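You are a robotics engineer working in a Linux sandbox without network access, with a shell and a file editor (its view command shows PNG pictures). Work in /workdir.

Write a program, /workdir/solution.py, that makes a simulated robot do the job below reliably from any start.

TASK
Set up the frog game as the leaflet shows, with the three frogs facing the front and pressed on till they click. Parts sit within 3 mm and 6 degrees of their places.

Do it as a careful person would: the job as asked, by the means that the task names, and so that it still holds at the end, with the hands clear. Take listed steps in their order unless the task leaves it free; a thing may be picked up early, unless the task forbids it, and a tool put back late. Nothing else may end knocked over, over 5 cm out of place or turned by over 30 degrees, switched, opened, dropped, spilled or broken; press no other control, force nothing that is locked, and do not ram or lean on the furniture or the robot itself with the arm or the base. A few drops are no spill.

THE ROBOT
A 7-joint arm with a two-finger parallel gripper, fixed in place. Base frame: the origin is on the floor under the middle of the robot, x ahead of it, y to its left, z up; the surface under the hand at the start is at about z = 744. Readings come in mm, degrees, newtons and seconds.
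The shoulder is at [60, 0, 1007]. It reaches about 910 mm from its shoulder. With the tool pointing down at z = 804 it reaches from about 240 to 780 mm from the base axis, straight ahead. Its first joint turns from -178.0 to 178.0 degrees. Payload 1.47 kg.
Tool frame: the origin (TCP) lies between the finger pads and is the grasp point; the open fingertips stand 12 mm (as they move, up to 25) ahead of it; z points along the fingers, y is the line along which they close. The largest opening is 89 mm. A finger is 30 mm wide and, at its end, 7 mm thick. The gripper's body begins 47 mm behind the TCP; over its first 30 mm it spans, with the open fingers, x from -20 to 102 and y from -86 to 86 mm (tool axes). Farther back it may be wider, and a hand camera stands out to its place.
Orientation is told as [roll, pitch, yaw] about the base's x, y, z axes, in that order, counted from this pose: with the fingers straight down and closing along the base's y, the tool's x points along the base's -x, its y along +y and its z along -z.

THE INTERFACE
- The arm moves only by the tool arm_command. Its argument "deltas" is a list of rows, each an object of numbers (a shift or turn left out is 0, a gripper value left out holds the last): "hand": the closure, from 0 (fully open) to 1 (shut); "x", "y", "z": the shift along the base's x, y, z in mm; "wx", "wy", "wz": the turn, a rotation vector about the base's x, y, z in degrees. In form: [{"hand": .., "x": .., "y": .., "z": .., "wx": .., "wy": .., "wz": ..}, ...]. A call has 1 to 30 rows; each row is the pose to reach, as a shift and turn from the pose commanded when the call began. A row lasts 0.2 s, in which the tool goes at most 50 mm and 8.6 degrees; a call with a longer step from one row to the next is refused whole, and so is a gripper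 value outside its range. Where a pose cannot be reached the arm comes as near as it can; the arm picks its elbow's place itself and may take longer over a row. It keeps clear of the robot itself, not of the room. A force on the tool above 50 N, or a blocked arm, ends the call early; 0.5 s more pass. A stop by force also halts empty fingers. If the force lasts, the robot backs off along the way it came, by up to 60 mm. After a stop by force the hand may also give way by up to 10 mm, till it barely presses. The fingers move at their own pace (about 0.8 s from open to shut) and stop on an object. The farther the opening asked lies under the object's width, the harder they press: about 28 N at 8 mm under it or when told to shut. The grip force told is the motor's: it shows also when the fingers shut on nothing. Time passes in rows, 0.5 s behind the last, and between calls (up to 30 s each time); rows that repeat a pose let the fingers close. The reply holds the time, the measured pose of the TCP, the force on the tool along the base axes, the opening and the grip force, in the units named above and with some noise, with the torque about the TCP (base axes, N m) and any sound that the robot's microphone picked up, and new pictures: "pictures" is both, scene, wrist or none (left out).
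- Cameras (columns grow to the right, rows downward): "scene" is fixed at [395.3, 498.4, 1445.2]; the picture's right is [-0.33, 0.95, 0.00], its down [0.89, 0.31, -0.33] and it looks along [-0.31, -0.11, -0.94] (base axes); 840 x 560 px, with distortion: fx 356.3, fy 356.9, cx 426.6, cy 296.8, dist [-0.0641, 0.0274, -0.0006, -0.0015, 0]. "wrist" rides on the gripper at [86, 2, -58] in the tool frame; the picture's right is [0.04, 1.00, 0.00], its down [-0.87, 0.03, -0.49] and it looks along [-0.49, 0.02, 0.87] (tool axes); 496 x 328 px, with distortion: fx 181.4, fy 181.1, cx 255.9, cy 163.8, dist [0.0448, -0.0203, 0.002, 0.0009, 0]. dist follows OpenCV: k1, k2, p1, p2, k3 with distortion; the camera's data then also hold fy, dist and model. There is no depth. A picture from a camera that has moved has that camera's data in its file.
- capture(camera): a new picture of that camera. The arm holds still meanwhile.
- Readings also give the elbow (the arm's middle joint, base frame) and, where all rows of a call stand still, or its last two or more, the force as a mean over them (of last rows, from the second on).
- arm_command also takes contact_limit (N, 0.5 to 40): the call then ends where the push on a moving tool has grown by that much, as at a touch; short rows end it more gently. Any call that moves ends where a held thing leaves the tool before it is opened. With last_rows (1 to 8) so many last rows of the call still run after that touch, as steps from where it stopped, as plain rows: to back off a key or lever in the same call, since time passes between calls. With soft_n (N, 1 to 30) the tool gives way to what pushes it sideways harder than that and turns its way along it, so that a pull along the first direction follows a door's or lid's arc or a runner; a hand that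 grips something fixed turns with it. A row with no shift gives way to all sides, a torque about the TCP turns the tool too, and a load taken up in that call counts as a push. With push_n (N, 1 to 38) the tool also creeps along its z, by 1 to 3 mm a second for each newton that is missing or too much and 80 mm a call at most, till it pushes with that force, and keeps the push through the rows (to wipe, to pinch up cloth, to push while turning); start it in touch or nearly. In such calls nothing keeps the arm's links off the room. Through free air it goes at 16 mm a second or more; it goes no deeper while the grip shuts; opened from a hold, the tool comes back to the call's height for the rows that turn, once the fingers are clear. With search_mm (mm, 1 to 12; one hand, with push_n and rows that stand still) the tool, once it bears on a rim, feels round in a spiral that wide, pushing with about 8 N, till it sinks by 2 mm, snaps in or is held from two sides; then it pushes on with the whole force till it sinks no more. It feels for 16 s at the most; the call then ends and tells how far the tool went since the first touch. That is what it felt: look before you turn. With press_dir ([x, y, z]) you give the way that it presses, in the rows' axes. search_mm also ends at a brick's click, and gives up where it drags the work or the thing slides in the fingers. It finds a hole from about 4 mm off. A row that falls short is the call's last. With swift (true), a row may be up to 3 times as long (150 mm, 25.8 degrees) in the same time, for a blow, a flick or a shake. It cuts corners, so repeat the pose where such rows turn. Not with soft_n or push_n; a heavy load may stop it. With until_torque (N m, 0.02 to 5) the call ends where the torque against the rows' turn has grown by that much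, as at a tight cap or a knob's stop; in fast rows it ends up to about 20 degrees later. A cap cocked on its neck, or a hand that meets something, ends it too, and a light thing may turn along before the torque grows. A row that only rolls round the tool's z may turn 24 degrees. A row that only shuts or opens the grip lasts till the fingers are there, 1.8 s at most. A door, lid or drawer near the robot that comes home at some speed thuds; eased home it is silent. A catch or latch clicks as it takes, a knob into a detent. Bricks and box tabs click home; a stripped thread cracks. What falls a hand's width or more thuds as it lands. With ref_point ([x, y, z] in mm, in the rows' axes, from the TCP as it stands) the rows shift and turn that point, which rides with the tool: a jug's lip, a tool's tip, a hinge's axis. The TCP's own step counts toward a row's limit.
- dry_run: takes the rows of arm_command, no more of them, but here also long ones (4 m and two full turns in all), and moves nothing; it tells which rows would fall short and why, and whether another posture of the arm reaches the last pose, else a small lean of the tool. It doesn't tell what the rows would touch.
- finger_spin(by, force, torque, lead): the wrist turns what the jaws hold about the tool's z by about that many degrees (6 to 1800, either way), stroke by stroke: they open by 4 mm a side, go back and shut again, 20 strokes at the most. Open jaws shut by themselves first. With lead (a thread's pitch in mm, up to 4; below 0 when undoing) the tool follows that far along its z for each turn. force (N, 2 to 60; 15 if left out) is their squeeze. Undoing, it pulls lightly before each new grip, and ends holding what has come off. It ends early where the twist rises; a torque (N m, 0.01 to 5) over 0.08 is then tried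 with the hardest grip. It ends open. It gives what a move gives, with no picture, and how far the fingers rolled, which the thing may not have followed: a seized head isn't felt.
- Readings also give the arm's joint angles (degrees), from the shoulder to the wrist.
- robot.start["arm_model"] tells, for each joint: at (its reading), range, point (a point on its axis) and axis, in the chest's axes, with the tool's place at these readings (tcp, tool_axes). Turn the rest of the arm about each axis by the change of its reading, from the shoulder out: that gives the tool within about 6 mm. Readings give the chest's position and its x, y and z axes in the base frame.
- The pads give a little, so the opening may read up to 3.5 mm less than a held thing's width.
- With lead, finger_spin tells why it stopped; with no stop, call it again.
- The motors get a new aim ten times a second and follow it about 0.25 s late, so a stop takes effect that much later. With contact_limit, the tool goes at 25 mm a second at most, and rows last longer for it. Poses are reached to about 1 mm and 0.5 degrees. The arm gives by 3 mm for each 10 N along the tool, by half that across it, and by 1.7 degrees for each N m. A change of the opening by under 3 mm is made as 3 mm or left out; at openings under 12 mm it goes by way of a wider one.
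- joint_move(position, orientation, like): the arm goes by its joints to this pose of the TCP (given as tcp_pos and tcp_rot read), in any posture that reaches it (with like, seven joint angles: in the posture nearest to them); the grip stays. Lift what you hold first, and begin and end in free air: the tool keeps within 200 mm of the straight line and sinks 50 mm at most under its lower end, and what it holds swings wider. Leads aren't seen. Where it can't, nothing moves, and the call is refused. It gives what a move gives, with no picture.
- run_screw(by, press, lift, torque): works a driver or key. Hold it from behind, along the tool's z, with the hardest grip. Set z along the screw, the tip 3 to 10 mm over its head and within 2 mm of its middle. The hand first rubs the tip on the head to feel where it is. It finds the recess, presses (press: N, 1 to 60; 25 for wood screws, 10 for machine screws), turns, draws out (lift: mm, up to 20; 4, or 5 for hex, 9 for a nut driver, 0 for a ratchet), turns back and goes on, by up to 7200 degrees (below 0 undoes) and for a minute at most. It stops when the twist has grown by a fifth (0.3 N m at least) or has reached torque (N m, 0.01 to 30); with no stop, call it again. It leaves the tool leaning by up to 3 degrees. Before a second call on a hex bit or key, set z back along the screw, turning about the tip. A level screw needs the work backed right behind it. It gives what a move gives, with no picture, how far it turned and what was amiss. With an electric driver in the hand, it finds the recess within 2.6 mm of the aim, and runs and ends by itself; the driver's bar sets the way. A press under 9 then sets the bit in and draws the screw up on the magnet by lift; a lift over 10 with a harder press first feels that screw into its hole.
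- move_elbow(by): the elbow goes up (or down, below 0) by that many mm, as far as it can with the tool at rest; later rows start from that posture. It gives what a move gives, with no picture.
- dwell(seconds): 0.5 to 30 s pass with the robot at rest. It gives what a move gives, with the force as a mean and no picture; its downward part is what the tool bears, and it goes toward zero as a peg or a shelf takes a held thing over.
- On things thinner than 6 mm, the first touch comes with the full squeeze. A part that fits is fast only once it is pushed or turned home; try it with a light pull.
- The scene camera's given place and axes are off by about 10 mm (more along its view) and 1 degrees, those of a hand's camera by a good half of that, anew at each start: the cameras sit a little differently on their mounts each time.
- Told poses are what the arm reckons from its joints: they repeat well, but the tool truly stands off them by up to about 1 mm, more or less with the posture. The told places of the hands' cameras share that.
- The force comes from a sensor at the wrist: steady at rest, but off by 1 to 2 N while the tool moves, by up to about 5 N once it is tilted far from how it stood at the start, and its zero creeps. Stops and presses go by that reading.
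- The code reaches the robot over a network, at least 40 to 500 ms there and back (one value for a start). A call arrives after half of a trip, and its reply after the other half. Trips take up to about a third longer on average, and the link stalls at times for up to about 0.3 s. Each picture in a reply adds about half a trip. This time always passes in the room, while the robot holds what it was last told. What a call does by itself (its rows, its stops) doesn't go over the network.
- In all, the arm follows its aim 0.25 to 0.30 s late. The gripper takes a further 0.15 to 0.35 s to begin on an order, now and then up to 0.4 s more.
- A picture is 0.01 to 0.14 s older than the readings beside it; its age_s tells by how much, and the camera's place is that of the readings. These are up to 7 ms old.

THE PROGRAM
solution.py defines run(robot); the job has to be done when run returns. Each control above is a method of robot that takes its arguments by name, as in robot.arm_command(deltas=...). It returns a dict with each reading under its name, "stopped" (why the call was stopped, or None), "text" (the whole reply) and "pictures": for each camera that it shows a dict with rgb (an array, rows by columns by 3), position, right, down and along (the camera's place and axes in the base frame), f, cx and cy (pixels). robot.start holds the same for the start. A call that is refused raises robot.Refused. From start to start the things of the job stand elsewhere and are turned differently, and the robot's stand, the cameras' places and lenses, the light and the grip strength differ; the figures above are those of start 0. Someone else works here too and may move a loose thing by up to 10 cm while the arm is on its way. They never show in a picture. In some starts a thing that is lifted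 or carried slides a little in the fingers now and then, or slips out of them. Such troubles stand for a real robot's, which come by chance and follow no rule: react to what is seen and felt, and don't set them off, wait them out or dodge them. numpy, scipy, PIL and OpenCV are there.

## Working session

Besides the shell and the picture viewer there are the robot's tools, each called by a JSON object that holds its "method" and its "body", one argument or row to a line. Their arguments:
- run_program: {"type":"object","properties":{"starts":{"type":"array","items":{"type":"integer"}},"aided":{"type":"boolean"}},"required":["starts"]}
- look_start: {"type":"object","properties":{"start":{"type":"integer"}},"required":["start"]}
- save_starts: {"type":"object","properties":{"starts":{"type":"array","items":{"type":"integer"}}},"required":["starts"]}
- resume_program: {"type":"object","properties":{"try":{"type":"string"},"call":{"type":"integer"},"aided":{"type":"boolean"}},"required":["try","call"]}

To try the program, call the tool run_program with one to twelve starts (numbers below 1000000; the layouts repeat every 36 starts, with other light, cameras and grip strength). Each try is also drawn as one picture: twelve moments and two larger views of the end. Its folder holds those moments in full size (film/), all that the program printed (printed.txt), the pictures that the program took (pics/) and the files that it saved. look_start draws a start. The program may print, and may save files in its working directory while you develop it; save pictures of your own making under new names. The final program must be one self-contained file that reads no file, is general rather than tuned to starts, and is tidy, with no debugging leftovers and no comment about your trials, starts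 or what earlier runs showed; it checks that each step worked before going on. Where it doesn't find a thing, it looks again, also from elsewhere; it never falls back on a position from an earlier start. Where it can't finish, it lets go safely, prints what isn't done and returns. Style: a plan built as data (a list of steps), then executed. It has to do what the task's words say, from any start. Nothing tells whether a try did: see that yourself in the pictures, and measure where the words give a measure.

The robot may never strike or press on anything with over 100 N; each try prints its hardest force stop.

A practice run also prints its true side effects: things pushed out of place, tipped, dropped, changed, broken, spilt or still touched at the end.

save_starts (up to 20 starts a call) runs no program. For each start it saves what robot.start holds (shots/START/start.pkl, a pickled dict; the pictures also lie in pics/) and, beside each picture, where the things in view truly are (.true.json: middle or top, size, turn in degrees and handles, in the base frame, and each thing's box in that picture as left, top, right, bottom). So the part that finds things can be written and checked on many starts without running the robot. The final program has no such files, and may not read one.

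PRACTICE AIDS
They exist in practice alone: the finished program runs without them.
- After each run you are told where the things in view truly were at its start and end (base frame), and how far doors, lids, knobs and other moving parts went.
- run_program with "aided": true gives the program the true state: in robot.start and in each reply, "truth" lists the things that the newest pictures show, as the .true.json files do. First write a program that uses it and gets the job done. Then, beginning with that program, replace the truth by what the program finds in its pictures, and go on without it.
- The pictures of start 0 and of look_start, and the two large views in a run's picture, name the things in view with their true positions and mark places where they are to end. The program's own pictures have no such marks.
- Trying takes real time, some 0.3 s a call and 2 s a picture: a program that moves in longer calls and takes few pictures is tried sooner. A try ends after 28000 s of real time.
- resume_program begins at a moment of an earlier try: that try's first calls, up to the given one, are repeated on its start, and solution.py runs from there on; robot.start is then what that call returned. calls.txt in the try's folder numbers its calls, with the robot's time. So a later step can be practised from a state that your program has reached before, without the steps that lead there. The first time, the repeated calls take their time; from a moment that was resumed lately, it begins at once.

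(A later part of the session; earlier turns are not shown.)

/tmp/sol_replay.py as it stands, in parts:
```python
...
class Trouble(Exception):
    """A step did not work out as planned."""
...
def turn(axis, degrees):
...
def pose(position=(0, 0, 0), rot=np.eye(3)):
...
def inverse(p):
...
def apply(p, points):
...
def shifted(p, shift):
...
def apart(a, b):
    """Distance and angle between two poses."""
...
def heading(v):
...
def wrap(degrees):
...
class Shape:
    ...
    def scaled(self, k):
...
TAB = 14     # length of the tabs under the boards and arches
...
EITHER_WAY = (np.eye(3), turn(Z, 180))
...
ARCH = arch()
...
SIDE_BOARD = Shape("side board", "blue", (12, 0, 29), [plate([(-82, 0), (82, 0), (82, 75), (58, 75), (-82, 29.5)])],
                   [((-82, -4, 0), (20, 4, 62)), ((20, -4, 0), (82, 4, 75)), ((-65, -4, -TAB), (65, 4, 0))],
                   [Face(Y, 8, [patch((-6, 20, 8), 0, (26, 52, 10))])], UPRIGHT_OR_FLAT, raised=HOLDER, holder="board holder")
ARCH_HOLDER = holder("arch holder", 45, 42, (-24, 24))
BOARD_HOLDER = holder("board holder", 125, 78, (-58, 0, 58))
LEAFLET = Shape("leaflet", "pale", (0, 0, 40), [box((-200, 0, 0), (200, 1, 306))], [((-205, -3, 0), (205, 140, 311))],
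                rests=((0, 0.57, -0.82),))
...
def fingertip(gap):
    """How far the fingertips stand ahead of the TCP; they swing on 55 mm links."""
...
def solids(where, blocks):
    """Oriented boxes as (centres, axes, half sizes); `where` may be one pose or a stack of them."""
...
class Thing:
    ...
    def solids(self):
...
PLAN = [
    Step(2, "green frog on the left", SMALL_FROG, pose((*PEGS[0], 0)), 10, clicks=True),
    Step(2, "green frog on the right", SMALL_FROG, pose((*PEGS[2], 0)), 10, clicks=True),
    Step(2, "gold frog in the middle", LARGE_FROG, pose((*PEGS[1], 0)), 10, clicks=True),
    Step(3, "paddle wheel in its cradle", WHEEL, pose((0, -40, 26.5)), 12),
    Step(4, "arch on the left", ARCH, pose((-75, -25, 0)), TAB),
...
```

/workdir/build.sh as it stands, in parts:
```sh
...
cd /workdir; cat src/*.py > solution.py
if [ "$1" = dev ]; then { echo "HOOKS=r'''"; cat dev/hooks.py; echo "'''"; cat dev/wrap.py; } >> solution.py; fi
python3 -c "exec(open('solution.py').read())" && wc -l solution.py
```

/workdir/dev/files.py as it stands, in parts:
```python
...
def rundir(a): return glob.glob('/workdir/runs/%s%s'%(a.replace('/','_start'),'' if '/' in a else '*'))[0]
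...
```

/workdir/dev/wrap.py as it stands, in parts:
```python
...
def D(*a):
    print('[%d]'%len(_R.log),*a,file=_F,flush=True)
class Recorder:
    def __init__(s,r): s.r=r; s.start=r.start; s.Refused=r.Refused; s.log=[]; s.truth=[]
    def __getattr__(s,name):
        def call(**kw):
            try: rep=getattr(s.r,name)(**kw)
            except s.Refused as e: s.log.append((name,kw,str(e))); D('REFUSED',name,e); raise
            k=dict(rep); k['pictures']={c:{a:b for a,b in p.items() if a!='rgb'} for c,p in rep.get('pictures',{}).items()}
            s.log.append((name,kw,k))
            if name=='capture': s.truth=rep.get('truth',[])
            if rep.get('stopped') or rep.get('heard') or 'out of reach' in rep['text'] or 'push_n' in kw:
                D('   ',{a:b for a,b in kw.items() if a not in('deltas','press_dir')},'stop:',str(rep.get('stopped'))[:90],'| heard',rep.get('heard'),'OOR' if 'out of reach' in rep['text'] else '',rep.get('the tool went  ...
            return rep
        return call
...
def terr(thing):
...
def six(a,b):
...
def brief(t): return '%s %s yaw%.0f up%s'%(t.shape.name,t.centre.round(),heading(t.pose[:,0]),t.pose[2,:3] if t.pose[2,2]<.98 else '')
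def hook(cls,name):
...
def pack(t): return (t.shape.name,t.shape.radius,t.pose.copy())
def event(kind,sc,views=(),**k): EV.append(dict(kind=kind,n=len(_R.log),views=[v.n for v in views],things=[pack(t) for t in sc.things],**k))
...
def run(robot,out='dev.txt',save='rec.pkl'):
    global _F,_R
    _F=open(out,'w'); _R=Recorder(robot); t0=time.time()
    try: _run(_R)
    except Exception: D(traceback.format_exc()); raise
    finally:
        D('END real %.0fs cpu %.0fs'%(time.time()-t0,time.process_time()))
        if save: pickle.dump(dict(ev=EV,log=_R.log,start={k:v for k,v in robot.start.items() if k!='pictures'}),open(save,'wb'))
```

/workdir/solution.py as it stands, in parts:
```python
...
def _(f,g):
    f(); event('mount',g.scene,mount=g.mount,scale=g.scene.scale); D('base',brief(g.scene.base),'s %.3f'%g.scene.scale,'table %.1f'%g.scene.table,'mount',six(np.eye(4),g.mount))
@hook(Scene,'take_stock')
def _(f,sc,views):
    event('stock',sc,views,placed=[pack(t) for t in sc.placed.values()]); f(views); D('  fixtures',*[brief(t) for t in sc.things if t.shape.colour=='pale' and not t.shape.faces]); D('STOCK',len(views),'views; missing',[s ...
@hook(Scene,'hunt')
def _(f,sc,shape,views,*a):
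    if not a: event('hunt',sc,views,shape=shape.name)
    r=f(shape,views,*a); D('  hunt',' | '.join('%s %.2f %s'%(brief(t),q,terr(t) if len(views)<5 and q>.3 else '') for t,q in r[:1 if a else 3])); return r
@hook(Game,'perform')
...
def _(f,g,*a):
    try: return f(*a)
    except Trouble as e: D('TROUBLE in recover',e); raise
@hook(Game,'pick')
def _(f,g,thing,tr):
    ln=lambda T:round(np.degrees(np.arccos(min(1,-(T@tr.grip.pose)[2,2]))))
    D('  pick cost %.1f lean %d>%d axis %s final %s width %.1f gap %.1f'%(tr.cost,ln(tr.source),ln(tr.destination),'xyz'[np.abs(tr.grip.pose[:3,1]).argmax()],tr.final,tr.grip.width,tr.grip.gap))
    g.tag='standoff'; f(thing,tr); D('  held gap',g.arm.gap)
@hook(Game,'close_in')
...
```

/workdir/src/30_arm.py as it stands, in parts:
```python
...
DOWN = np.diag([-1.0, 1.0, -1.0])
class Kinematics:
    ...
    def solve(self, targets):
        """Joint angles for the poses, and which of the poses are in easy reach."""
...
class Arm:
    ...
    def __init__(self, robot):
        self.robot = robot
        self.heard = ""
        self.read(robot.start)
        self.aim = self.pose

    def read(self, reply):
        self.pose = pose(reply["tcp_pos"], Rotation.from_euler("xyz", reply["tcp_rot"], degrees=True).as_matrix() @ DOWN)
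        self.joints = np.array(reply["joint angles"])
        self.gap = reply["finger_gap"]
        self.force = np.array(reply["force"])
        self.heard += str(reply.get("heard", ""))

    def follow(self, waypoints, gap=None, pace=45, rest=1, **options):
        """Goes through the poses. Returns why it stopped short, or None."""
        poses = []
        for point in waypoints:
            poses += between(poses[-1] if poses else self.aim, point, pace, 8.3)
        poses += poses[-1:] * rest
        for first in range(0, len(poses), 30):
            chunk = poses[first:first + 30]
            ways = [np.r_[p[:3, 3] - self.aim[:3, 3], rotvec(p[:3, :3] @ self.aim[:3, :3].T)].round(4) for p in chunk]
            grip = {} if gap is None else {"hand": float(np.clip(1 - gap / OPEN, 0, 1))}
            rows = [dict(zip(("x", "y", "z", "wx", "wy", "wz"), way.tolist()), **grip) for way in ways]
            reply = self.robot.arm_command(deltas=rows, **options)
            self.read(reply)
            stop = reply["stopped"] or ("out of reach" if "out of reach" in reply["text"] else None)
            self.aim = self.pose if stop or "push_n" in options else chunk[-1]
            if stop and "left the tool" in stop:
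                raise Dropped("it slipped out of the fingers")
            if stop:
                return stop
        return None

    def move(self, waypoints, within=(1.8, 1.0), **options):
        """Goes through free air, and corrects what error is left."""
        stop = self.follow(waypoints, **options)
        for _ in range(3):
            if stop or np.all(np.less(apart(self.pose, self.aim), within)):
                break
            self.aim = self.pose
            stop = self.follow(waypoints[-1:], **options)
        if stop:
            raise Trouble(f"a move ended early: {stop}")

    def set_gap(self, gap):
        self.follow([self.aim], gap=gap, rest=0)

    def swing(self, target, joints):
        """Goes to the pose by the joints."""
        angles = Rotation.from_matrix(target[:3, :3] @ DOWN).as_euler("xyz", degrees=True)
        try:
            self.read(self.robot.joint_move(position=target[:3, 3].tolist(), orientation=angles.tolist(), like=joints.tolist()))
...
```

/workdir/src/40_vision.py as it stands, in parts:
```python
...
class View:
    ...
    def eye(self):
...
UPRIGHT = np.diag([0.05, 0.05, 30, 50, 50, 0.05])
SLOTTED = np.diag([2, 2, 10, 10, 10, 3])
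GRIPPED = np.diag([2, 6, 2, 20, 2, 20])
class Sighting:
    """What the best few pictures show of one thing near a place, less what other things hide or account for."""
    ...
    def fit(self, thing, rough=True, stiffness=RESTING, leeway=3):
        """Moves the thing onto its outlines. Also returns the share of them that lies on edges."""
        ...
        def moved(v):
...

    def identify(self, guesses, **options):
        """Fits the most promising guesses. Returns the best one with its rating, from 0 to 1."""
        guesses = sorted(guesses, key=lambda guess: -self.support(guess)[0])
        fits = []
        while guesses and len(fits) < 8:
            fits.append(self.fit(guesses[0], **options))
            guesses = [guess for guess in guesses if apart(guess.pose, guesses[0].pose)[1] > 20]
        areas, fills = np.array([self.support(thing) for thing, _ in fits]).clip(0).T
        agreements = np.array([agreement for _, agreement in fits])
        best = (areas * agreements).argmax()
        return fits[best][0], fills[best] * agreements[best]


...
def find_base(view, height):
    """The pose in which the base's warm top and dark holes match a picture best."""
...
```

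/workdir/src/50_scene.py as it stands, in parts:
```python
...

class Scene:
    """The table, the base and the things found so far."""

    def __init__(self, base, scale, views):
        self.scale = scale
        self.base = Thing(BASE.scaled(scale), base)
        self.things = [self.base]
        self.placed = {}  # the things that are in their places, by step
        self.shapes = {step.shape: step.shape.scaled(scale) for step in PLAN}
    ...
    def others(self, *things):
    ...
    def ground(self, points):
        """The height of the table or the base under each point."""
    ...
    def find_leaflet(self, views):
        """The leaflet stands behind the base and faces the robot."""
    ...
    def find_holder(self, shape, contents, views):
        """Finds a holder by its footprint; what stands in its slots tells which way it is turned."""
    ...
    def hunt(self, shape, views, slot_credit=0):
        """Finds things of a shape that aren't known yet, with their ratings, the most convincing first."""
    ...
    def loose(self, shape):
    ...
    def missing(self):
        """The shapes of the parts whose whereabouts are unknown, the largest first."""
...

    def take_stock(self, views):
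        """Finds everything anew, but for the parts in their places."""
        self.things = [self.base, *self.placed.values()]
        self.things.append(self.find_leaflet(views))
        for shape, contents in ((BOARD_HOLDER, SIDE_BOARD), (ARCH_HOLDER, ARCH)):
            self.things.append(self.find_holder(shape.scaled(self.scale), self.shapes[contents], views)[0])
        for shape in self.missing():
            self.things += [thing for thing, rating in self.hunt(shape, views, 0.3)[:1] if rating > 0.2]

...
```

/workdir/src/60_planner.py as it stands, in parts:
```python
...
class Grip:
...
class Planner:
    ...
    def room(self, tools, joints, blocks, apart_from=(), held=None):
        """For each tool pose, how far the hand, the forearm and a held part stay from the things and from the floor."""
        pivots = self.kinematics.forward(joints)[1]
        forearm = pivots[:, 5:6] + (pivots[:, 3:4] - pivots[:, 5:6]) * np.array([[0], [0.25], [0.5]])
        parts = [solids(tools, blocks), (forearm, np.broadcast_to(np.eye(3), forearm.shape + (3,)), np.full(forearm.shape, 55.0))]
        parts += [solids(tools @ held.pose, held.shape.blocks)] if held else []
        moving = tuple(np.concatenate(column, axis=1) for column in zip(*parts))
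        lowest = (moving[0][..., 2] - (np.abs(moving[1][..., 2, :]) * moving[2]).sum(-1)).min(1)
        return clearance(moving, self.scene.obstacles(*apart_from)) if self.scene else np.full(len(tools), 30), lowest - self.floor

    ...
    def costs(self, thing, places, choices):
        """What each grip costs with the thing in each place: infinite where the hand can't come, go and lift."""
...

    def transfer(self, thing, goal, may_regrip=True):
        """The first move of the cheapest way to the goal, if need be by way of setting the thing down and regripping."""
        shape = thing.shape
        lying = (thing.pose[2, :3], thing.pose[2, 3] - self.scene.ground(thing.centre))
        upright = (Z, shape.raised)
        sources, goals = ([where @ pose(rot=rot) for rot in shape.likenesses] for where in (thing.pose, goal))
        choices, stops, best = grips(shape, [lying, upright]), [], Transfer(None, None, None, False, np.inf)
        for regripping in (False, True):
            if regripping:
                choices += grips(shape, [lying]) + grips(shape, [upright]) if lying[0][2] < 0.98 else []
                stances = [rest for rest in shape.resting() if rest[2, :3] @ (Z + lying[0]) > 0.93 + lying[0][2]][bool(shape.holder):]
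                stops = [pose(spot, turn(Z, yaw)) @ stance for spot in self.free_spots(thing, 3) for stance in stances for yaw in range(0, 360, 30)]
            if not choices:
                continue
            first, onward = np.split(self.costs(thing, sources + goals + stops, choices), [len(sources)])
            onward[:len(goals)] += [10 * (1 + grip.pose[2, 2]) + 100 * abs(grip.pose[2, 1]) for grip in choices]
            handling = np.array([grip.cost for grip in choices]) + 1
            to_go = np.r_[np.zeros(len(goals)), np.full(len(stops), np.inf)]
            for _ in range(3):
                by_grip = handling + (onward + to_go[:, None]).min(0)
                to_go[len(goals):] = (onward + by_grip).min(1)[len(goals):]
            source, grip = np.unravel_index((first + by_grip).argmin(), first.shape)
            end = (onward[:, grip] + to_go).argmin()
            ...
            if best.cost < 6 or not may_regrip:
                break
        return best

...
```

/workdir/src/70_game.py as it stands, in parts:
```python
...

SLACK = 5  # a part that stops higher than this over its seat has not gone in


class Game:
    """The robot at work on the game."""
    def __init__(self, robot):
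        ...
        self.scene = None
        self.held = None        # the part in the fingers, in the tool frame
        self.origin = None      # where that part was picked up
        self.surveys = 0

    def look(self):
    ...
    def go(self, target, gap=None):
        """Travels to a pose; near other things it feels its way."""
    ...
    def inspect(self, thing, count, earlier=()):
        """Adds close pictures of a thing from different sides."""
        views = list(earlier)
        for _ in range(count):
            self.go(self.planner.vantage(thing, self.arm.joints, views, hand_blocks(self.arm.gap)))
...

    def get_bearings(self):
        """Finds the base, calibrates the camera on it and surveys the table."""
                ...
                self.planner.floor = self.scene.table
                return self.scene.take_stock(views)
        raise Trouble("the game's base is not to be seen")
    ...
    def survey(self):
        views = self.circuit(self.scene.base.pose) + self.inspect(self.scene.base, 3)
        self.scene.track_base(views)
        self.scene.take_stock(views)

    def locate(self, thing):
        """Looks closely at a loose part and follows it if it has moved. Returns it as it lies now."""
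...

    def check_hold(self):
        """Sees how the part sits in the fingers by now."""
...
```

```bash
cd /workdir && python3 - <<'E'
from dev.ed import sub
s=open('src/30_arm.py').read()
a=s.index('    def move(')
s=s[:a]+'''    def move(self, waypoints, within=(1.8, 1.0), **options):
        """Goes through free air, and corrects what error is left."""
        for _ in range(4):
            stop = self.follow(waypoints, **options)
            if stop or np.linalg.norm(self.force) > 11:
                raise Trouble(f"the hand was held up ({stop or 'by a force'})")
            if np.all(np.less(apart(self.pose, self.aim), within)):
                return
            self.aim, waypoints = self.pose, waypoints[-1:]

    def set_gap(self, gap):
        self.follow([self.aim], gap=gap, rest=0)

    def clicked_at(self, point):
        return any(np.linalg.norm((place - point)[:2]) < 35 for place in self.clicks)


'''
open('src/30_arm.py','w').write(s)
sub('src/30_arm.py',('        self.heard = ""\n','        self.clicks = []  # where the tool was at each click\n'),
('''        self.heard += str(reply.get("heard", ""))
''','''        if any(sound in str(reply.get("heard")) for sound in ("snap", "click")):
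            self.clicks.append(self.pose[:3, 3])
'''),
('''                return stop
''','''                return stop.split(";")[0]
'''))
sub('src/40_vision.py',('def identify(self, guesses, **options):','def identify(self, guesses, benefit=0, **options):'),
('Returns the best one with its rating, from 0 to 1."""','Returns the best one with its rating, for which colour counts at least as `benefit`."""'),
('fills[best] * agreements[best]','max(fills[best], benefit) * agreements[best]'),
('SLOTTED = ','KNOWN = '))
s=open('src/50_scene.py').read().replace('SLOTTED','KNOWN')
a=s.index('    def take_stock')
s=s[:a]+'''    def refit(self, thing, views):
        """The thing as the pictures show it close to its known pose, with a rating."""
        return Sighting(thing.shape, thing.centre, views, self.others(thing)).identify([thing], 0.6, rough=False, stiffness=KNOWN, leeway=4)

    def follow_up(self, thing, views):
        """Brings a loose part's pose up to date, or forgets the part if the pictures don't show it."""
        found = [self.refit(thing, views)]
        self.things.remove(thing)
        if found[0][1] < (0.65 if len(thing.shape.rests) > 3 else 0.45):
            found += self.hunt(thing.shape, views)
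        seen, rating = max(found, key=lambda pair: (pair[1] > 0.25, pair[1] - apart(pair[0].pose, thing.pose)[0] / 400))
        if rating <= 0.25:
            raise Trouble(f"the {thing.shape.name} is not where it was")
        thing.pose = seen.pose
        self.things.append(thing)

    def take_stock(self, views):
        """Forgets the things that are no longer where they were, and looks for all that are missing."""
        for thing in self.others(self.base, *self.placed.values()):
            if self.refit(thing, views)[1] < 0.3:
                self.things.remove(thing)
        known = [thing.shape.name for thing in self.things]
        if LEAFLET.name not in known:
            self.things.append(self.find_leaflet(views))
        for shape, contents in ((BOARD_HOLDER, SIDE_BOARD), (ARCH_HOLDER, ARCH)):
            if shape.name not in known:
                self.things.append(self.find_holder(shape.scaled(self.scale), self.shapes[contents], views)[0])
        for shape in self.missing():
            self.things += [thing for thing, rating in self.hunt(shape, views, 0.2)[:1] if rating >= 0.2]

    def goal(self, step):
        return self.base.pose @ pose(step.place[:3, 3] * self.scale, step.place[:3, :3])

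    def claim(self, step):
        """Tells whether a part is in the step's place, and counts it as placed from then on."""
        goal = self.goal(step)
        for thing, rot in itertools.product(self.loose(self.shapes[step.shape]), step.shape.likenesses):
            if step not in self.placed and np.all(np.less(apart(thing.pose @ pose(rot=rot), goal), (SLACK, 10))):
                thing.pose, self.placed[step] = goal, thing
        return step in self.placed

    def track_base(self, views, *in_the_way):
        """Refits the base. If it has moved, the parts on it go along. Returns that move."""
        sighting = Sighting(self.base.shape, self.base.centre + 5 * Z, views, self.others(self.base) + list(in_the_way))
        seen, agreement = sighting.fit(self.base, False, UPRIGHT, 5)
        if agreement < 0.5:
            seen, agreement = sighting.fit(Thing(self.base.shape, find_base(views[-1], self.base.centre[2])), False, UPRIGHT, 14)
        if agreement < 0.5 or np.all(np.less(apart(seen.pose, self.base.pose), (1.5, 0.5))):
            return np.eye(4)
        change = pose(np.r_[seen.centre[:2], self.base.centre[2]], turn(Z, heading(seen.pose[:, 0]))) @ inverse(self.base.pose)
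        for thing in [thing for thing in self.things if self.ground(thing.centre) > self.table]:
            thing.pose = change @ thing.pose
        return change


'''
s=s.replace("class Scene:","SLACK = 5  # pegs, posts and slots set a part's place; one that is farther than this from its seat has not gone in\n\n\nclass Scene:")
open('src/50_scene.py','w').write(s)
sub('src/60_planner.py',("parts += [solids(tools @ held.pose, held.shape.blocks)] if held else []","parts += [solids(pose(-sag * Z) @ tools @ held.pose, held.shape.blocks) for sag in (0, 12)] if held else []"))
s=open('src/70_game.py').read().replace("SLACK = 5  # a part that stops higher than this over its seat has not gone in\n\n\n","")
a=s.index('    def locate')
s=s[:a]+'''    def locate(self, thing, views=()):
        """Looks closely at a loose part from two sides, and follows it if it has moved."""
        for _ in range(3):
            expected = thing.centre
            views = self.inspect(thing, 2, views)
            if self.scene.ground(expected) > self.scene.table:
                self.scene.track_base(views)
            self.scene.follow_up(thing, views)
            if np.linalg.norm(thing.centre - expected) < 40:
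                return
            views = ()

    def pick(self, thing, transfer):
        """Takes a last look, grips the part and lifts it clear."""
        grip, name = transfer.grip, thing.shape.name
        tool = transfer.source @ grip.pose
        self.go(tool @ pose(-45 * Z), grip.gap)
        seen, rating = self.scene.refit(thing, [self.look()])
        if rating < 0.2 or np.linalg.norm(seen.centre - thing.centre) > 3.5:
            raise Trouble(f"the {name} has moved")
        self.arm.move([tool], within=(0.9, 0.6), contact_limit=4)
        self.arm.set_gap(grip.width - 12)
        gap = self.arm.gap
        if abs(gap - grip.width) > 4.5:
            self.release(grip.gap)
            raise Trouble(f"the fingers did not get hold of the {name}")
        self.scene.things.remove(thing)
        self.part, self.held, self.origin = thing, Thing(thing.shape, inverse(grip.pose)), transfer
        self.arm.move([shifted(tool, (thing.shape.raised + 20) * Z)], contact_limit=9)
        if abs(self.arm.gap - gap) > 3:
            raise Trouble(f"the {name} has slid in the fingers")

    def check_hold(self, view):
        """Sees how the part sits in the fingers by now. Tells whether that is clear."""
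        shape, tool, pads = self.held.shape, view.tool, pose(15 * Z)
        part = Thing(shape, tool @ self.held.pose)
        sighting = Sighting(shape, part.centre, [view], self.scene.things)
        options = dict(rough=False, stiffness=GRIPPED @ np.kron(np.eye(2), tool[:3, :3].T), leeway=6)
        fits = [sighting.fit(part, **options)]
        if fits[0][1] < 0.65:
            poses = (shifted(tool @ pads @ pose(rot=turn(Y, angle)) @ inverse(pads) @ self.held.pose, -sag * Z)
                     for sag in (0, 7, 14, 21) for angle in (-32, -16, 0, 16, 32))
            fits += [sighting.fit(Thing(shape, where), **options) for where in poses]
        seen, agreement = max(fits, key=lambda fit: fit[1] - sum(apart(fit[0].pose, part.pose)) / 250)
        if agreement > 0.5 and (np.linalg.norm(seen.centre - part.centre) > 2 or apart(seen.pose, part.pose)[1] > 1 + 50 / shape.radius):
            self.held.pose = inverse(tool) @ seen.pose
        return agreement > 0.5

    def put(self, place, travel):
        """Lowers the held part into a place, feeling for the opening if need be, and lets go."""
        arm, name = self.arm, self.held.shape.name
        for _ in range(4):
            hover = shifted(place @ inverse(self.held.pose), (travel + 30) * Z)
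            self.go(hover)
            view = self.look()
            if not self.check_hold(view) and travel and not self.held.shape.holder:
                raise Trouble(f"the {name} has shifted in the fingers")
            if self.scene.ground(place[:3, 3]) > self.scene.table:
                place = self.scene.track_base([view], Thing(self.held.shape, view.tool @ self.held.pose)) @ place
            tool = place @ inverse(self.held.pose)
            if np.any(np.greater(apart(hover, shifted(tool, (travel + 30) * Z)), (8, 6))):
                continue
            arm.move([shifted(tool, (travel + 5) * Z)], within=(0.45, 0.3) if travel else (2, 2), contact_limit=5)
            arm.follow([shifted(tool, -4 * Z)], pace=2.5, contact_limit=3.5)
            if travel and (arm.pose - tool)[2, 3] > SLACK:
                arm.follow([arm.aim], rest=2, push_n=8, search_mm=6, press_dir=[0, 0, -1])
            if (arm.pose - tool)[2, 3] < SLACK:
                return self.let_go(place)
            arm.move([shifted(arm.aim, ((tool - arm.aim)[2, 3] + travel + 20) * Z)], contact_limit=9)
        raise Trouble(f"the {name} does not go in")

    def let_go(self, place):
        self.part.pose, self.held = place, None
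        self.scene.things.append(self.part)
        self.release(self.origin.grip.gap)

    def release(self, gap):
        self.arm.set_gap(gap)
        self.arm.move([self.arm.aim @ pose(-45 * Z)], pace=12)

    def press(self, thing):
        """Holds a frog by its body, with the fingertips on its hind legs, and bears down till it clicks."""
        arm, shape = self.arm, thing.shape
        width = 0.65 * shape.faces[0].width
        choices = [Grip(pose((0, 2, shape.saddle + 2 + fingertip(width)), rot @ DOWN), width, width + 14, 0) for rot in EITHER_WAY]
        tool = thing.pose @ choices[self.planner.costs(thing, [thing.pose], choices).argmin()].pose
        self.go(shifted(tool, 40 * Z), width + 14)
        arm.follow([tool], contact_limit=4)
        if apart(arm.pose, tool)[0] > SLACK:
            raise Trouble(f"the fingers don't go over the {shape.name}")
        arm.set_gap(0)
        unloaded = arm.force * Z
        for _ in range(18):
            if arm.clicked_at(thing.centre) or (arm.force - unloaded)[2] > 40:
                break
            arm.follow([shifted(arm.aim, arm.force * (0.6, 0.6, 0) - 3 * Z)], rest=2)
        arm.follow([shifted(tool, (arm.pose - tool)[2, 3] * Z)], pace=8)
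        self.release(width + 14)
        if not arm.clicked_at(thing.centre):
            raise Trouble(f"the {shape.name} did not click")

    def bring(self, step):
        """Takes the handiest of the step's parts to its place, setting it down for a new grip where needed."""
        shape = self.scene.shapes[step.shape]
        if shape in self.scene.missing():
            self.survey()
        if self.scene.claim(step):
            return
        if not self.scene.loose(shape):
            raise Trouble(f"no {shape.name} is to be seen")
        thing = min(self.scene.loose(shape), key=lambda candidate: self.planner.transfer(candidate, self.scene.goal(step), False).cost)
        self.locate(thing)
        for _ in range(5):
            transfer = self.planner.transfer(thing, self.scene.goal(step))
            if np.isinf(transfer.cost):
                raise Trouble(f"the fingers can't get at the {shape.name}")
            self.pick(thing, transfer)
            self.put(transfer.destination, step.travel * transfer.final)
            self.locate(thing, [self.look()])
            if self.scene.claim(step):
                return
        raise Trouble(f"the {shape.name} does not come to sit in its place")

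    def perform(self, step):
        if not self.scene.claim(step):
            self.bring(step)
        thing = self.scene.placed[step]
        if step.clicks and not self.arm.clicked_at(thing.centre):
            self.press(thing)

    def recover(self, trouble):
        """Frees the hand after a mishap: a part goes back where it came from, and one that has slipped out is followed up."""
        arm = self.arm
        if not self.held:
            return arm.follow([arm.aim @ pose(-40 * Z)], contact_limit=10)
        try:
            if not isinstance(trouble, Dropped):
                return self.put(self.origin.source, TAB * bool(self.held.shape.holder))
        except Dropped:
            pass
        except Trouble:
            arm.follow([shifted(arm.aim, (self.scene.table - arm.aim[2, 3]) * Z)], contact_limit=4)
            return self.let_go(arm.pose @ self.held.pose)
        centre = apply(arm.pose, self.held.centre)
        self.let_go(shifted(arm.pose @ self.held.pose, (self.scene.ground(centre) + 15 - centre[2]) * Z))
        self.locate(self.part)


'''
s=s.replace("""        self.held = None        # the part in the fingers, in the tool frame
        self.origin = None      # where that part was picked up
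""","""        self.part = None        # the part that was picked up last
        self.held = None        # how it sits in the tool frame, while it is in the fingers
        self.origin = None      # the transfer with which it was picked up
""").replace('''        """Adds close pictures of a thing from different sides."""
        views = list(earlier)
        for _ in range(count):''','''        """Makes up a number of close pictures of a thing from different sides."""
        views = list(earlier)
        while len(views) < count:''')
open('src/70_game.py','w').write(s)
E
cat > src/90_run.py <<'E'

ATTEMPTS = 3


def attempt(game, step):
    """Tries a step a few times. Tells whether it is done."""
    for _ in range(ATTEMPTS):
        try:
            game.perform(step)
            return True
        except Trouble as trouble:
            print(f"{step.title}: {trouble}")
            with suppress(Trouble):
                game.recover(trouble)
    return False


def execute(game, plan):
    """Works through the plan, coming back to a failed step at the end of its stage. Returns the steps that are not done."""
    undone = []
    for _, stage in itertools.groupby(plan, lambda step: step.stage):
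        failed = [step for step in stage if not attempt(game, step)]
        undone += [step for step in failed if not attempt(game, step)]
    return undone


def run(robot):
    game = Game(robot)
    game.get_bearings()
    undone = execute(game, PLAN)
    print("Not done: " + ", ".join(step.title for step in undone) if undone else "The game is set up.")
E
cat > dev/hooks.py <<'E'
MAXT=5; MAXCALLS=650; TR=[]
@hook(Game,'get_bearings')
def _(f,g):
    f(); event('mount',g.scene,mount=g.mount,scale=g.scene.scale); D('base',brief(g.scene.base),'s %.3f'%g.scene.scale,'table %.1f'%g.scene.table,'mount',six(np.eye(4),g.mount))
@hook(Scene,'take_stock')
def _(f,sc,views):
    event('stock',sc,views,placed=[pack(t) for t in sc.placed.values()]); f(views); D('STOCK',len(views),'views; missing',[s.name for s in sc.missing()],*[brief(t) for t in sc.things if t.shape.colour=='pale' and not t.shape.faces])
@hook(Scene,'hunt')
def _(f,sc,shape,views,*a):
    r=f(shape,views,*a); D('  hunt'+'S'*len(a),' | '.join('%s %.2f %s'%(brief(t),q,terr(t) if len(views)<5 and q>.3 else '') for t,q in r[:1 if a else 2])); return r
@hook(Scene,'refit')
def _(f,sc,thing,views):
    who=traceback.extract_stack()[-3].name
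    if who!='take_stock': event(who,sc,views,i=sc.things.index(thing))
    r=f(thing,views); C=pose(thing.shape.centre)
    if who!='take_stock' or r[1]<.3: D('  refit/'+who,thing.shape.name,six(thing.pose@C,r[0].pose@C),'%.2f'%r[1],terr(r[0]))
    return r
@hook(Game,'perform')
def _(f,g,step):
    D('==',step.title)
    try: return f(step)
    except Trouble as e:
        D('TROUBLE',e); TR.append(e)
        if len(TR)>=MAXT: raise Abort()
        raise
@hook(Game,'recover')
def _(f,g,*a):
    try: return f(*a)
    except Trouble as e: D('TROUBLE in recover',e); raise
@hook(Game,'pick')
def _(f,g,thing,tr):
    ln=lambda T:round(np.degrees(np.arccos(min(1,-(T@tr.grip.pose)[2,2]))))
    D('  pick cost %.1f lean %d>%d axis %s final %s width %.1f gap %.1f'%(tr.cost,ln(tr.source),ln(tr.destination),'xyz'[np.abs(tr.grip.pose[:3,1]).argmax()],tr.final,tr.grip.width,tr.grip.gap))
    try: f(thing,tr)
    finally: D('  held gap',g.arm.gap)
@hook(Sighting,'fit')
def _(f,s,thing,*a,**k):
    r=f(thing,*a,**k)
    who=traceback.extract_stack()[-3].name
    if who in('check_hold','track_base') and not (who=='check_hold' and hasattr(s,'dev')):
        s.dev=1; C=pose(thing.shape.centre); D('  fit/%s'%who,len(s.evidence),six(thing.pose@C,r[0].pose@C),'%.2f'%r[1],terr(thing) if who=='check_hold' else '',terr(r[0]) if who!='check_hold' else '')
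    return r
@hook(Game,'let_go')
def _(f,g,place):
    D('  let go: off',six(place,g.arm.pose@g.held.pose),'F',g.arm.force); f(place)
@hook(Game,'look')
def _(f,g):
    if len(_R.log)>MAXCALLS: raise Abort()
    v=f(); v.n=len(_R.log); _R.log[-1][2].update(tool=g.arm.pose,gap=g.arm.gap); return v
@hook(Game,'check_hold')
def _(f,g,view):
    h=pack(g.held); event('hold',g.scene,[view],held=h); r=f(view)
    if not r or apart(h[2],g.held.pose)[0]>0: D('  HOLD',r,six(h[2],g.held.pose),terr(Thing(g.held.shape,view.tool@g.held.pose)))
    return r
@hook(Planner,'transfer')
def _(f,p,thing,goal,*a):
    if not a: event('transfer',p.scene,i=p.scene.things.index(thing),goal=goal)
    return f(thing,goal,*a)
@hook(Game,'go')
def _(f,g,target,*a):
    try: f(target,*a)
    except NoWay: event('noway',g.scene,target=target,aim=g.arm.aim,joints=g.arm.joints,gap=g.arm.gap,held=g.held and pack(g.held)) if g.scene else 0; D('  NOWAY'); raise
    q=g.planner.kinematics.solve([target])[0][0]
    if np.abs(q-g.arm.joints).max()>55: D('  POSTURE',q.round(),g.arm.joints.round())
E
python3 - <<'E'
from dev.ed import sub
sub('dev/wrap.py',("    except Exception: D(","    except Abort: D('ABORT')\n    except Exception: D("),("class Recorder:","class Abort(Exception): pass\nTIMES=Counter()\nclass Recorder:"),
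("            try: rep=getattr(s.r,name)(**kw)\n","            t=time.time()\n            try: rep=getattr(s.r,name)(**kw); TIMES[name]+=time.time()-t; TIMES['n_'+name]+=1\n"),
("time.process_time()))","time.process_time()),{k:round(v) for k,v in TIMES.items()})"),
("D('   ',{a:b for a,b in kw.items() if a not in('deltas','press_dir')},'stop:',str(rep.get('stopped'))[:90],'| heard',rep.get('heard'),","D('   ','SEARCH' if 'push_n' in kw else kw.get('contact_limit',''),str(rep.get('stopped') or '').split(';')[0].replace('the force on the tool changed by as much as was asked','touch').replace('stopped in ','')[:70],rep.get('heard',''),"))
E
./build.sh dev; tail -1 /tmp/dev2.txt | cut -c1-80; pkill -f dev/replay.py
```

```text
1510 solution.py
[647]   hunt side board [486. 720. 787.] yaw-27 up 0.30 
```

{"method": "run_program", "body": {
  "starts": [138,109],
  "aided": true
}}

```text
start 138: the program ran to its end; ended at 407 s after 206 calls; force stops 0; side effects: none; picture: runs/016_start138/film.png
truly, at the start (base frame, mm): yellow back board middle [115.0, 687.0, 808.0], turned -145.0 degrees; blue side board middle [85.0, 733.0, 789.0], turned 35.0 degrees; blue side board middle [54.0, 778.0, 789.0], turned 35.0 degrees; red paddle wheel middle [288.0, 336.0, 754.0], turned -178.0 degrees; white arch middle [586.0, 177.0, 776.0], turned 132.0 degrees; white arch middle [620.0, 208.0, 776.0], turned 132.0 degrees; gold throwing ring middle [470.0, 347.0, 746.0], turned -118.0 degrees; gold throwing ring middle [621.0, 537.0, 746.0], turned 164.0 degrees; silver throwing ring middle [532.0, 164.0, 746.0], turned -105.0 degrees; silver throwing ring middle [585.0, 324.0, 746.0], turned 167.0 degrees; large gold frog middle [658.0, 382.0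, 770.0], turned -59.0 degrees; small green frog middle [585.0, 415.0, 764.0], turned -19.0 degrees; small green frog middle [696.0, 321.0, 764.0], turned 44.0 degrees; arch holder middle [603.0, 192.0, 750.0], turned -48.0 degrees
truly, at the end (base frame, mm): yellow back board middle [115.0, 687.0, 808.0], turned -145.0 degrees; blue side board middle [85.0, 733.0, 789.0], turned 35.0 degrees; blue side board middle [54.0, 778.0, 789.0], turned 35.0 degrees; red paddle wheel middle [288.0, 336.0, 754.0], turned -178.0 degrees; white arch middle [586.0, 177.0, 776.0], turned 132.0 degrees; white arch middle [620.0, 208.0, 776.0], turned 132.0 degrees; gold throwing ring middle [470.0, 347.0, 746.0], turned -118.0 degrees; gold throwing ring middle [621.0, 537.0, 746.0], turned 164.0 degrees; silver throwing ring middle [585.0, 324.0, 746.0], turned 167.0 degrees; large gold frog middle [658.0, 382.0, 770.0], turned -59.0 degrees; small green frog middle [427.0, 556.0, 831.0], turned -4.0 degrees; small green frog middle [272.0, 566.0, 831.0], turned -2.0 degrees; frog game base middle [346.0, 513.0, 791.0], turned -4.0 degrees; leaflet middle [589.0, 754.0, 879.0], turned -37.0 degrees; slotted board holder middle [84.0, 732.0, 750.0], turned -55.0 degrees; arch holder middle [603.0, 192.0, 750.0], turned -48.0 degrees
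green frog on the left: the green frog did not click
green frog on the left: the green frog did not click
green frog on the left: the green frog did not click
green frog on the right: the green frog did not click

start 109: the program ran to its end; ended at 340 s after 170 calls; force stops 1, the hardest at 50 N; side effects: none; picture: runs/016_start109/film.png
truly, at the start (base frame, mm): yellow back board middle [139.0, 611.0, 814.0], turned -135.0 degrees; blue side board middle [102.0, 650.0, 796.0], turned 45.0 degrees; blue side board middle [64.0, 689.0, 796.0], turned 45.0 degrees; red paddle wheel middle [336.0, 192.0, 762.0], turned -175.0 degrees; white arch middle [498.0, 155.0, 783.0], turned 147.0 degrees; white arch middle [522.0, 192.0, 783.0], turned 147.0 degrees; gold throwing ring middle [250.0, 271.0, 754.0], turned -119.0 degrees; gold throwing ring middle [415.0, 148.0, 754.0], turned 166.0 degrees; silver throwing ring middle [643.0, 144.0, 754.0], turned 80.0 degrees; silver throwing ring middle [709.0, 244.0, 754.0], turned 88.0 degrees; large gold frog middle [578.0, 366.0, 778.0], turned 143.0 degrees; small green frog middle [557.0, 302.0, 771.0], turned 124.0 degrees; small green frog middle [604.0, 236.0, 765.0], turned -29.0 degrees; frog game base middle [314.0, 431.0, 798.0], turned -38.0 degrees; slotted board holder middle [101.0, 649.0, 758.0], turned -45.0 degrees; leaflet middle [506.0, 663.0, 886.0], turned -47.0 degrees
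truly, at the end (base frame, mm): yellow back board middle [139.0, 611.0, 814.0], turned -135.0 degrees; blue side board middle [102.0, 650.0, 796.0], turned 45.0 degrees; blue side board middle [64.0, 689.0, 796.0], turned 45.0 degrees; red paddle wheel middle [336.0, 192.0, 762.0], turned -175.0 degrees; white arch middle [498.0, 155.0, 783.0], turned 147.0 degrees; white arch middle [522.0, 192.0, 783.0], turned 147.0 degrees; gold throwing ring middle [250.0, 271.0, 754.0], turned -119.0 degrees; gold throwing ring middle [415.0, 148.0, 754.0], turned 166.0 degrees; silver throwing ring middle [645.0, 143.0, 754.0], turned 80.0 degrees; silver throwing ring middle [709.0, 244.0, 754.0], turned 88.0 degrees; large gold frog middle [578.0, 366.0, 778.0], turned 143.0 degrees; small green frog middle [283.0, 514.0, 838.0], turned -39.0 degrees; small green frog middle [615.0, 148.0, 765.0], turned 44.0 degrees; arch holder middle [510.0, 173.0, 758.0], turned -33.0 degrees; frog game base middle [314.0, 431.0, 798.0], turned -38.0 degrees
green frog on the left: the green frog did not click
green frog on the left: the green frog did not click
green frog on the left: the green frog did not click
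green frog on the right: it slipped out of the fingers
```

```bash
cd /workdir; for d in runs/016*; do grep -v huntS $d/dev.txt | cut -c1-170; done; cat > calls.py <<'E'
import pickle,sys
from dev.files import *
L=pickle.load(open(rundir(sys.argv[1])+'/rec.pkl','rb'))['log']
for n in range(int(sys.argv[2]),int(sys.argv[3])+1):
    k,kw,r=L[n-1]
    if k!='capture': d=kw['deltas'][-1]; print(n,len(kw['deltas']),[round(d[a],1) for a in 'xyz'],*r['tcp_pos'],'|',*r['tcp_rot'],'|',*r['force'],'|',*r['ft_torque'],'|',r['finger_gap'],r['gripper_force'],r.get('heard',''))
E
```

```text
[24]   POSTURE [ -6. -15.   0. 134.  -0.  56.  -0.] [ 52. -26. -52. 133. -24.  61.  20.]
[35] STOCK 17 views; missing [] leaflet [452. 616. 786.] yaw-47 up[ 0.  -0.6  0.8] board holder [101. 649. 758.] yaw45 up arch holder [510. 173. 758.] yaw147 up
[35] base base [315. 430. 814.] yaw-38 up s 0.929 table 749.1 mount [ 3.7  1.   3.5  0.4  0.2 -0.2]
[35] == green frog on the left
[39]   refit/follow_up green frog [ 0.2 -0.  -0.   0.  -0.  -0.1] 0.76 <err [ 0.3 -0.2] top0.7 y-0.4 t0/0>
[39]   pick cost 5.1 lean 0>0 axis x final False width 32.1 gap 46.1
[42]   refit/pick green frog [-0.1 -0.  -0.   0.  -0.   0. ] 0.76 <err [ 0.4 -0.2] top0.6 y-0.4 t0/0>
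[45]   held gap 31.9
[48]   fit/check_hold 1 [-0.5 -0.   0.1  0.1 -0.  -0. ] 0.82 <err [-0.3 -0.9] top1.3 y0.2 t0/0> 
[50]     3.5 row 5: touch    F [0.1, 0.3, 0.0]
[50]   let go: off [-0.4 -0.   0.7 -0.2 -0.   0.2] F [0.1 0.3 0. ]
[55]   refit/follow_up green frog [-0.7  0.3  0.  -0.  -0.   0.2] 0.86 <err [ 0.4 -0.9] top0.2 y0.2 t0/0>
[55]   pick cost 2.7 lean 0>0 axis x final True width 32.1 gap 46.1
[58]   refit/pick green frog [ 0.6 -0.7  0.   0.   0.   0.2] 0.89 <err [-0.1 -0.2] top0.2 y0.4 t0/0>
[61]   held gap 31.9
[63]   fit/check_hold 1 [ 0.8 -1.2  0.9 -0.1  0.  -0. ] 0.77 <err [0.6 0.2] top-0.2 y0.0 t0/0> 
[63]   fit/track_base 1 [ 0.5 -0.5  0.1 -0.  -0.1  0.1] 0.98  <err [ 0.8 -1.6] top-32.5 y0.1 t0/0>
[66]     3.5 row 8: touch    F [0.0, 0.3, 0.5]
[66]   let go: off [-0.6  0.6  1.8  0.1  0.2 -0.1] F [0.  0.3 0.5]
[71]   fit/track_base 2 [ 0.2 -0.2  0.2 -0.  -0.1 -0. ] 0.96  <err [ 0.7 -1.2] top-32.5 y0.0 t0/0>
[71]   refit/follow_up green frog [ 0.6 -0.7  0.2 -0.   0.   0.1] 0.76 <err [ 0.5 -0.8] top-0.6 y0.2 t0/0>
[73]     4 row 2: touch    F [-0.3, 0.1, 0.8]
[84]      row 3: the force on the tool passed its limit at 50 N (the readings ar    F [2.9, 4.6, -1.0]
[96] TROUBLE the green frog did not click
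[97] == green frog on the left
[99]     4 row 2: touch    F [-0.1, -0.2, 1.0]
[110]      row 3: the arm was blocked    F [1.4, 3.4, 2.0]
[122] TROUBLE the green frog did not click
[123] == green frog on the left
[125]     4 row 2: touch    F [-0.1, 0.1, 1.0]
[136]      row 3: the arm was blocked    F [2.6, 5.1, -0.3]
[146]        OOR  F [-0.6, -0.5, 0.0]
[148] TROUBLE the green frog did not click
[149] == green frog on the right
[153]   refit/follow_up green frog [-0.  -0.1  0.  -0.3 -0.   0. ] 0.76 <err [-0.  -0.4] top0.6 y0.0 t91/90>
[153]   pick cost 11.7 lean 31>60 axis y final False width 36.4 gap 50.4
[156]   refit/pick green frog [ 0.   0.1  0.1  0.   0.  -0. ] 0.84 <err [ 0.  -0.5] top0.6 y0.0 t91/90>
[159]   held gap 36.3
[160]      row 7: the held thing left the tool thud   F [0.1, -0.1, -0.3]
[160] TROUBLE it slipped out of the fingers
[160]   let go: off [105.6 -18.8  -5.2   0.    0.    0. ] F [ 0.1 -0.1 -0.3]
[162]        OOR  F [-0.2, 0.6, 0.2]
[162] TROUBLE in recover the hand was held up (out of reach)
[162] == green frog on the right
[166]   refit/follow_up green frog [ 0.1  0.7 -0.2 -0.   0.   0. ] 0.01 <err [-6.9 69.4] top1.5 y0.0 t93/89>
[166]   hunt green frog [609. 142. 765.] yaw-136 up[-1.  0. -0.] 0.81 <err [ 0.2 -1.2] top-0.7 y0.0 t91/89>
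[170]   refit/follow_up green frog [-0.1  0.   0.2  0.1 -0.   0. ] 0.77 <err [ 0.3 -1.1] top-0.6 y0.0 t91/89>
[170] TROUBLE the fingers can't get at the green frog
[170] ABORT
[170] END real 384s cpu 40s {'arm_command': 322, 'n_arm_command': 136, 'capture': 23, 'n_capture': 34}
[7]   NOWAY
[34] STOCK 16 views; missing [] leaflet [547. 696. 777.] yaw-37 up[ 0.  -0.6  0.8] board holder [ 83. 732. 750.] yaw35 up arch holder [603. 192. 750.] yaw132 up
[34] base base [346. 513. 807.] yaw-4 up s 0.948 table 740.4 mount [ 3.3 -4.  -2.8 -0.6 -0.5 -0.1]
[34] == green frog on the left
[38]   refit/follow_up green frog [-0.2  0.1  0.1 -0.   0.   0.1] 0.69 <err [-0.3 -0. ] top-0.6 y0.4 t0/0>
[38]   pick cost 3.0 lean 0>0 axis x final True width 32.8 gap 46.8
[42]   refit/pick green frog [ 0.2 -0.6  0.  -0.   0.  -0. ] 0.86 <err [ 0.3 -0.3] top-0.6 y0.3 t0/0>
[45]   held gap 32.9
[47]   fit/check_hold 1 [ 0.5 -0.6  0.3  0.   0.   0. ] 0.79 <err [-0.   0.2] top-0.2 y0.4 t0/1> 
[47]   fit/track_base 1 [ 0.2 -0.1  0.  -0.  -0.   0. ] 0.98  <err [ 0.4 -0.2] top-34.2 y0.3 t0/0>
[52]     3.5 row 9: touch    F [-0.1, -0.7, 1.0]
[52]   let go: off [ 0.4  0.7  1.6  0.2 -0.1 -0.1] F [-0.1 -0.7  1. ]
[57]   fit/track_base 2 [ 0.2  0.2  0.1 -0.  -0.   0. ] 0.98  <err [0.4 0.1] top-34.2 y0.3 t0/0>
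[57]   refit/follow_up green frog [ 0.8 -0.3  0.4 -0.   0.   0.1] 0.74 <err [ 0.5 -0.6] top-1.0 y0.4 t0/0>
[59]     4 row 2: touch    F [-0.1, -0.3, 1.1]
[70]      row 3: the arm was blocked    F [0.0, 2.7, 2.7]
[82] TROUBLE the green frog did not click
[83] == green frog on the left
[85]     4 row 2: touch    F [-0.2, -0.7, 1.2]
[96]      row 3: the arm was blocked    F [-1.1, 2.9, 2.5]
[108] TROUBLE the green frog did not click
[109] == green frog on the left
[111]     4 row 2: touch    F [0.1, -0.3, 1.0]
[122]      row 3: the arm was blocked    F [-0.5, 1.8, 2.4]
[134] TROUBLE the green frog did not click
[135] == green frog on the right
[139]   refit/follow_up green frog [-0.1 -0.3  0.  -0.   0.  -0. ] 0.76 <err [ 0.4 -1.1] top-0.7 y-0.3 t0/0>
[139]   pick cost 4.7 lean 0>0 axis x final True width 32.8 gap 39.8
[142]   refit/pick green frog [-0.  -0.3  0.  -0.   0.   0.1] 0.86 <err [ 0.2 -1.4] top-0.6 y-0.2 t0/0>
[145]   held gap 32.9
[147]   fit/check_hold 1 [ 0.7 -0.4  0.6 -0.1  0.   0. ] 0.85 <err [-0.1  0.4] top-0.4 y0.2 t0/0> 
[147]   fit/track_base 1 [ 0.1  0.   0.1 -0.   0.  -0.1] 0.98  <err [ 0.3 -0.1] top-34.1 y0.2 t0/0>
[149]     3.5 row 6: touch    F [-0.1, -0.4, -0.6]
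[150]     SEARCH row 3: it sank and bears again, or is held from two sides   [-0.5, -1.2, 0.2] F [0.3, -0.1, 0.9]
[150]   let go: off [-0.1 -0.2  1.2  1.1 -0.4  0.1] F [ 0.3 -0.1  0.9]
[155]   fit/track_base 2 [ 0.   0.1  0.1 -0.   0.  -0. ] 0.98  <err [ 0.2 -0. ] top-34.1 y0.2 t0/0>
[155]   refit/follow_up green frog [ 0.  -0.6  0.2  0.   0.  -0. ] 0.71 <err [-0.2 -0.9] top-1.2 y0.2 t0/0>
[157]     4 row 2: touch    F [0.4, -0.1, 1.0]
[168]      row 3: the arm was blocked    F [-0.8, 2.7, 2.7]
[180] TROUBLE the green frog did not click
[181] == green frog on the right
[183]     4 row 2: touch    F [-0.2, -0.2, 1.1]
[194]      row 3: the arm was blocked    F [0.1, 3.0, 2.5]
[206] TROUBLE the green frog did not click
[206] ABORT
[206] END real 468s cpu 22s {'arm_command': 426, 'n_arm_command': 178, 'capture': 22, 'n_capture': 28}
```

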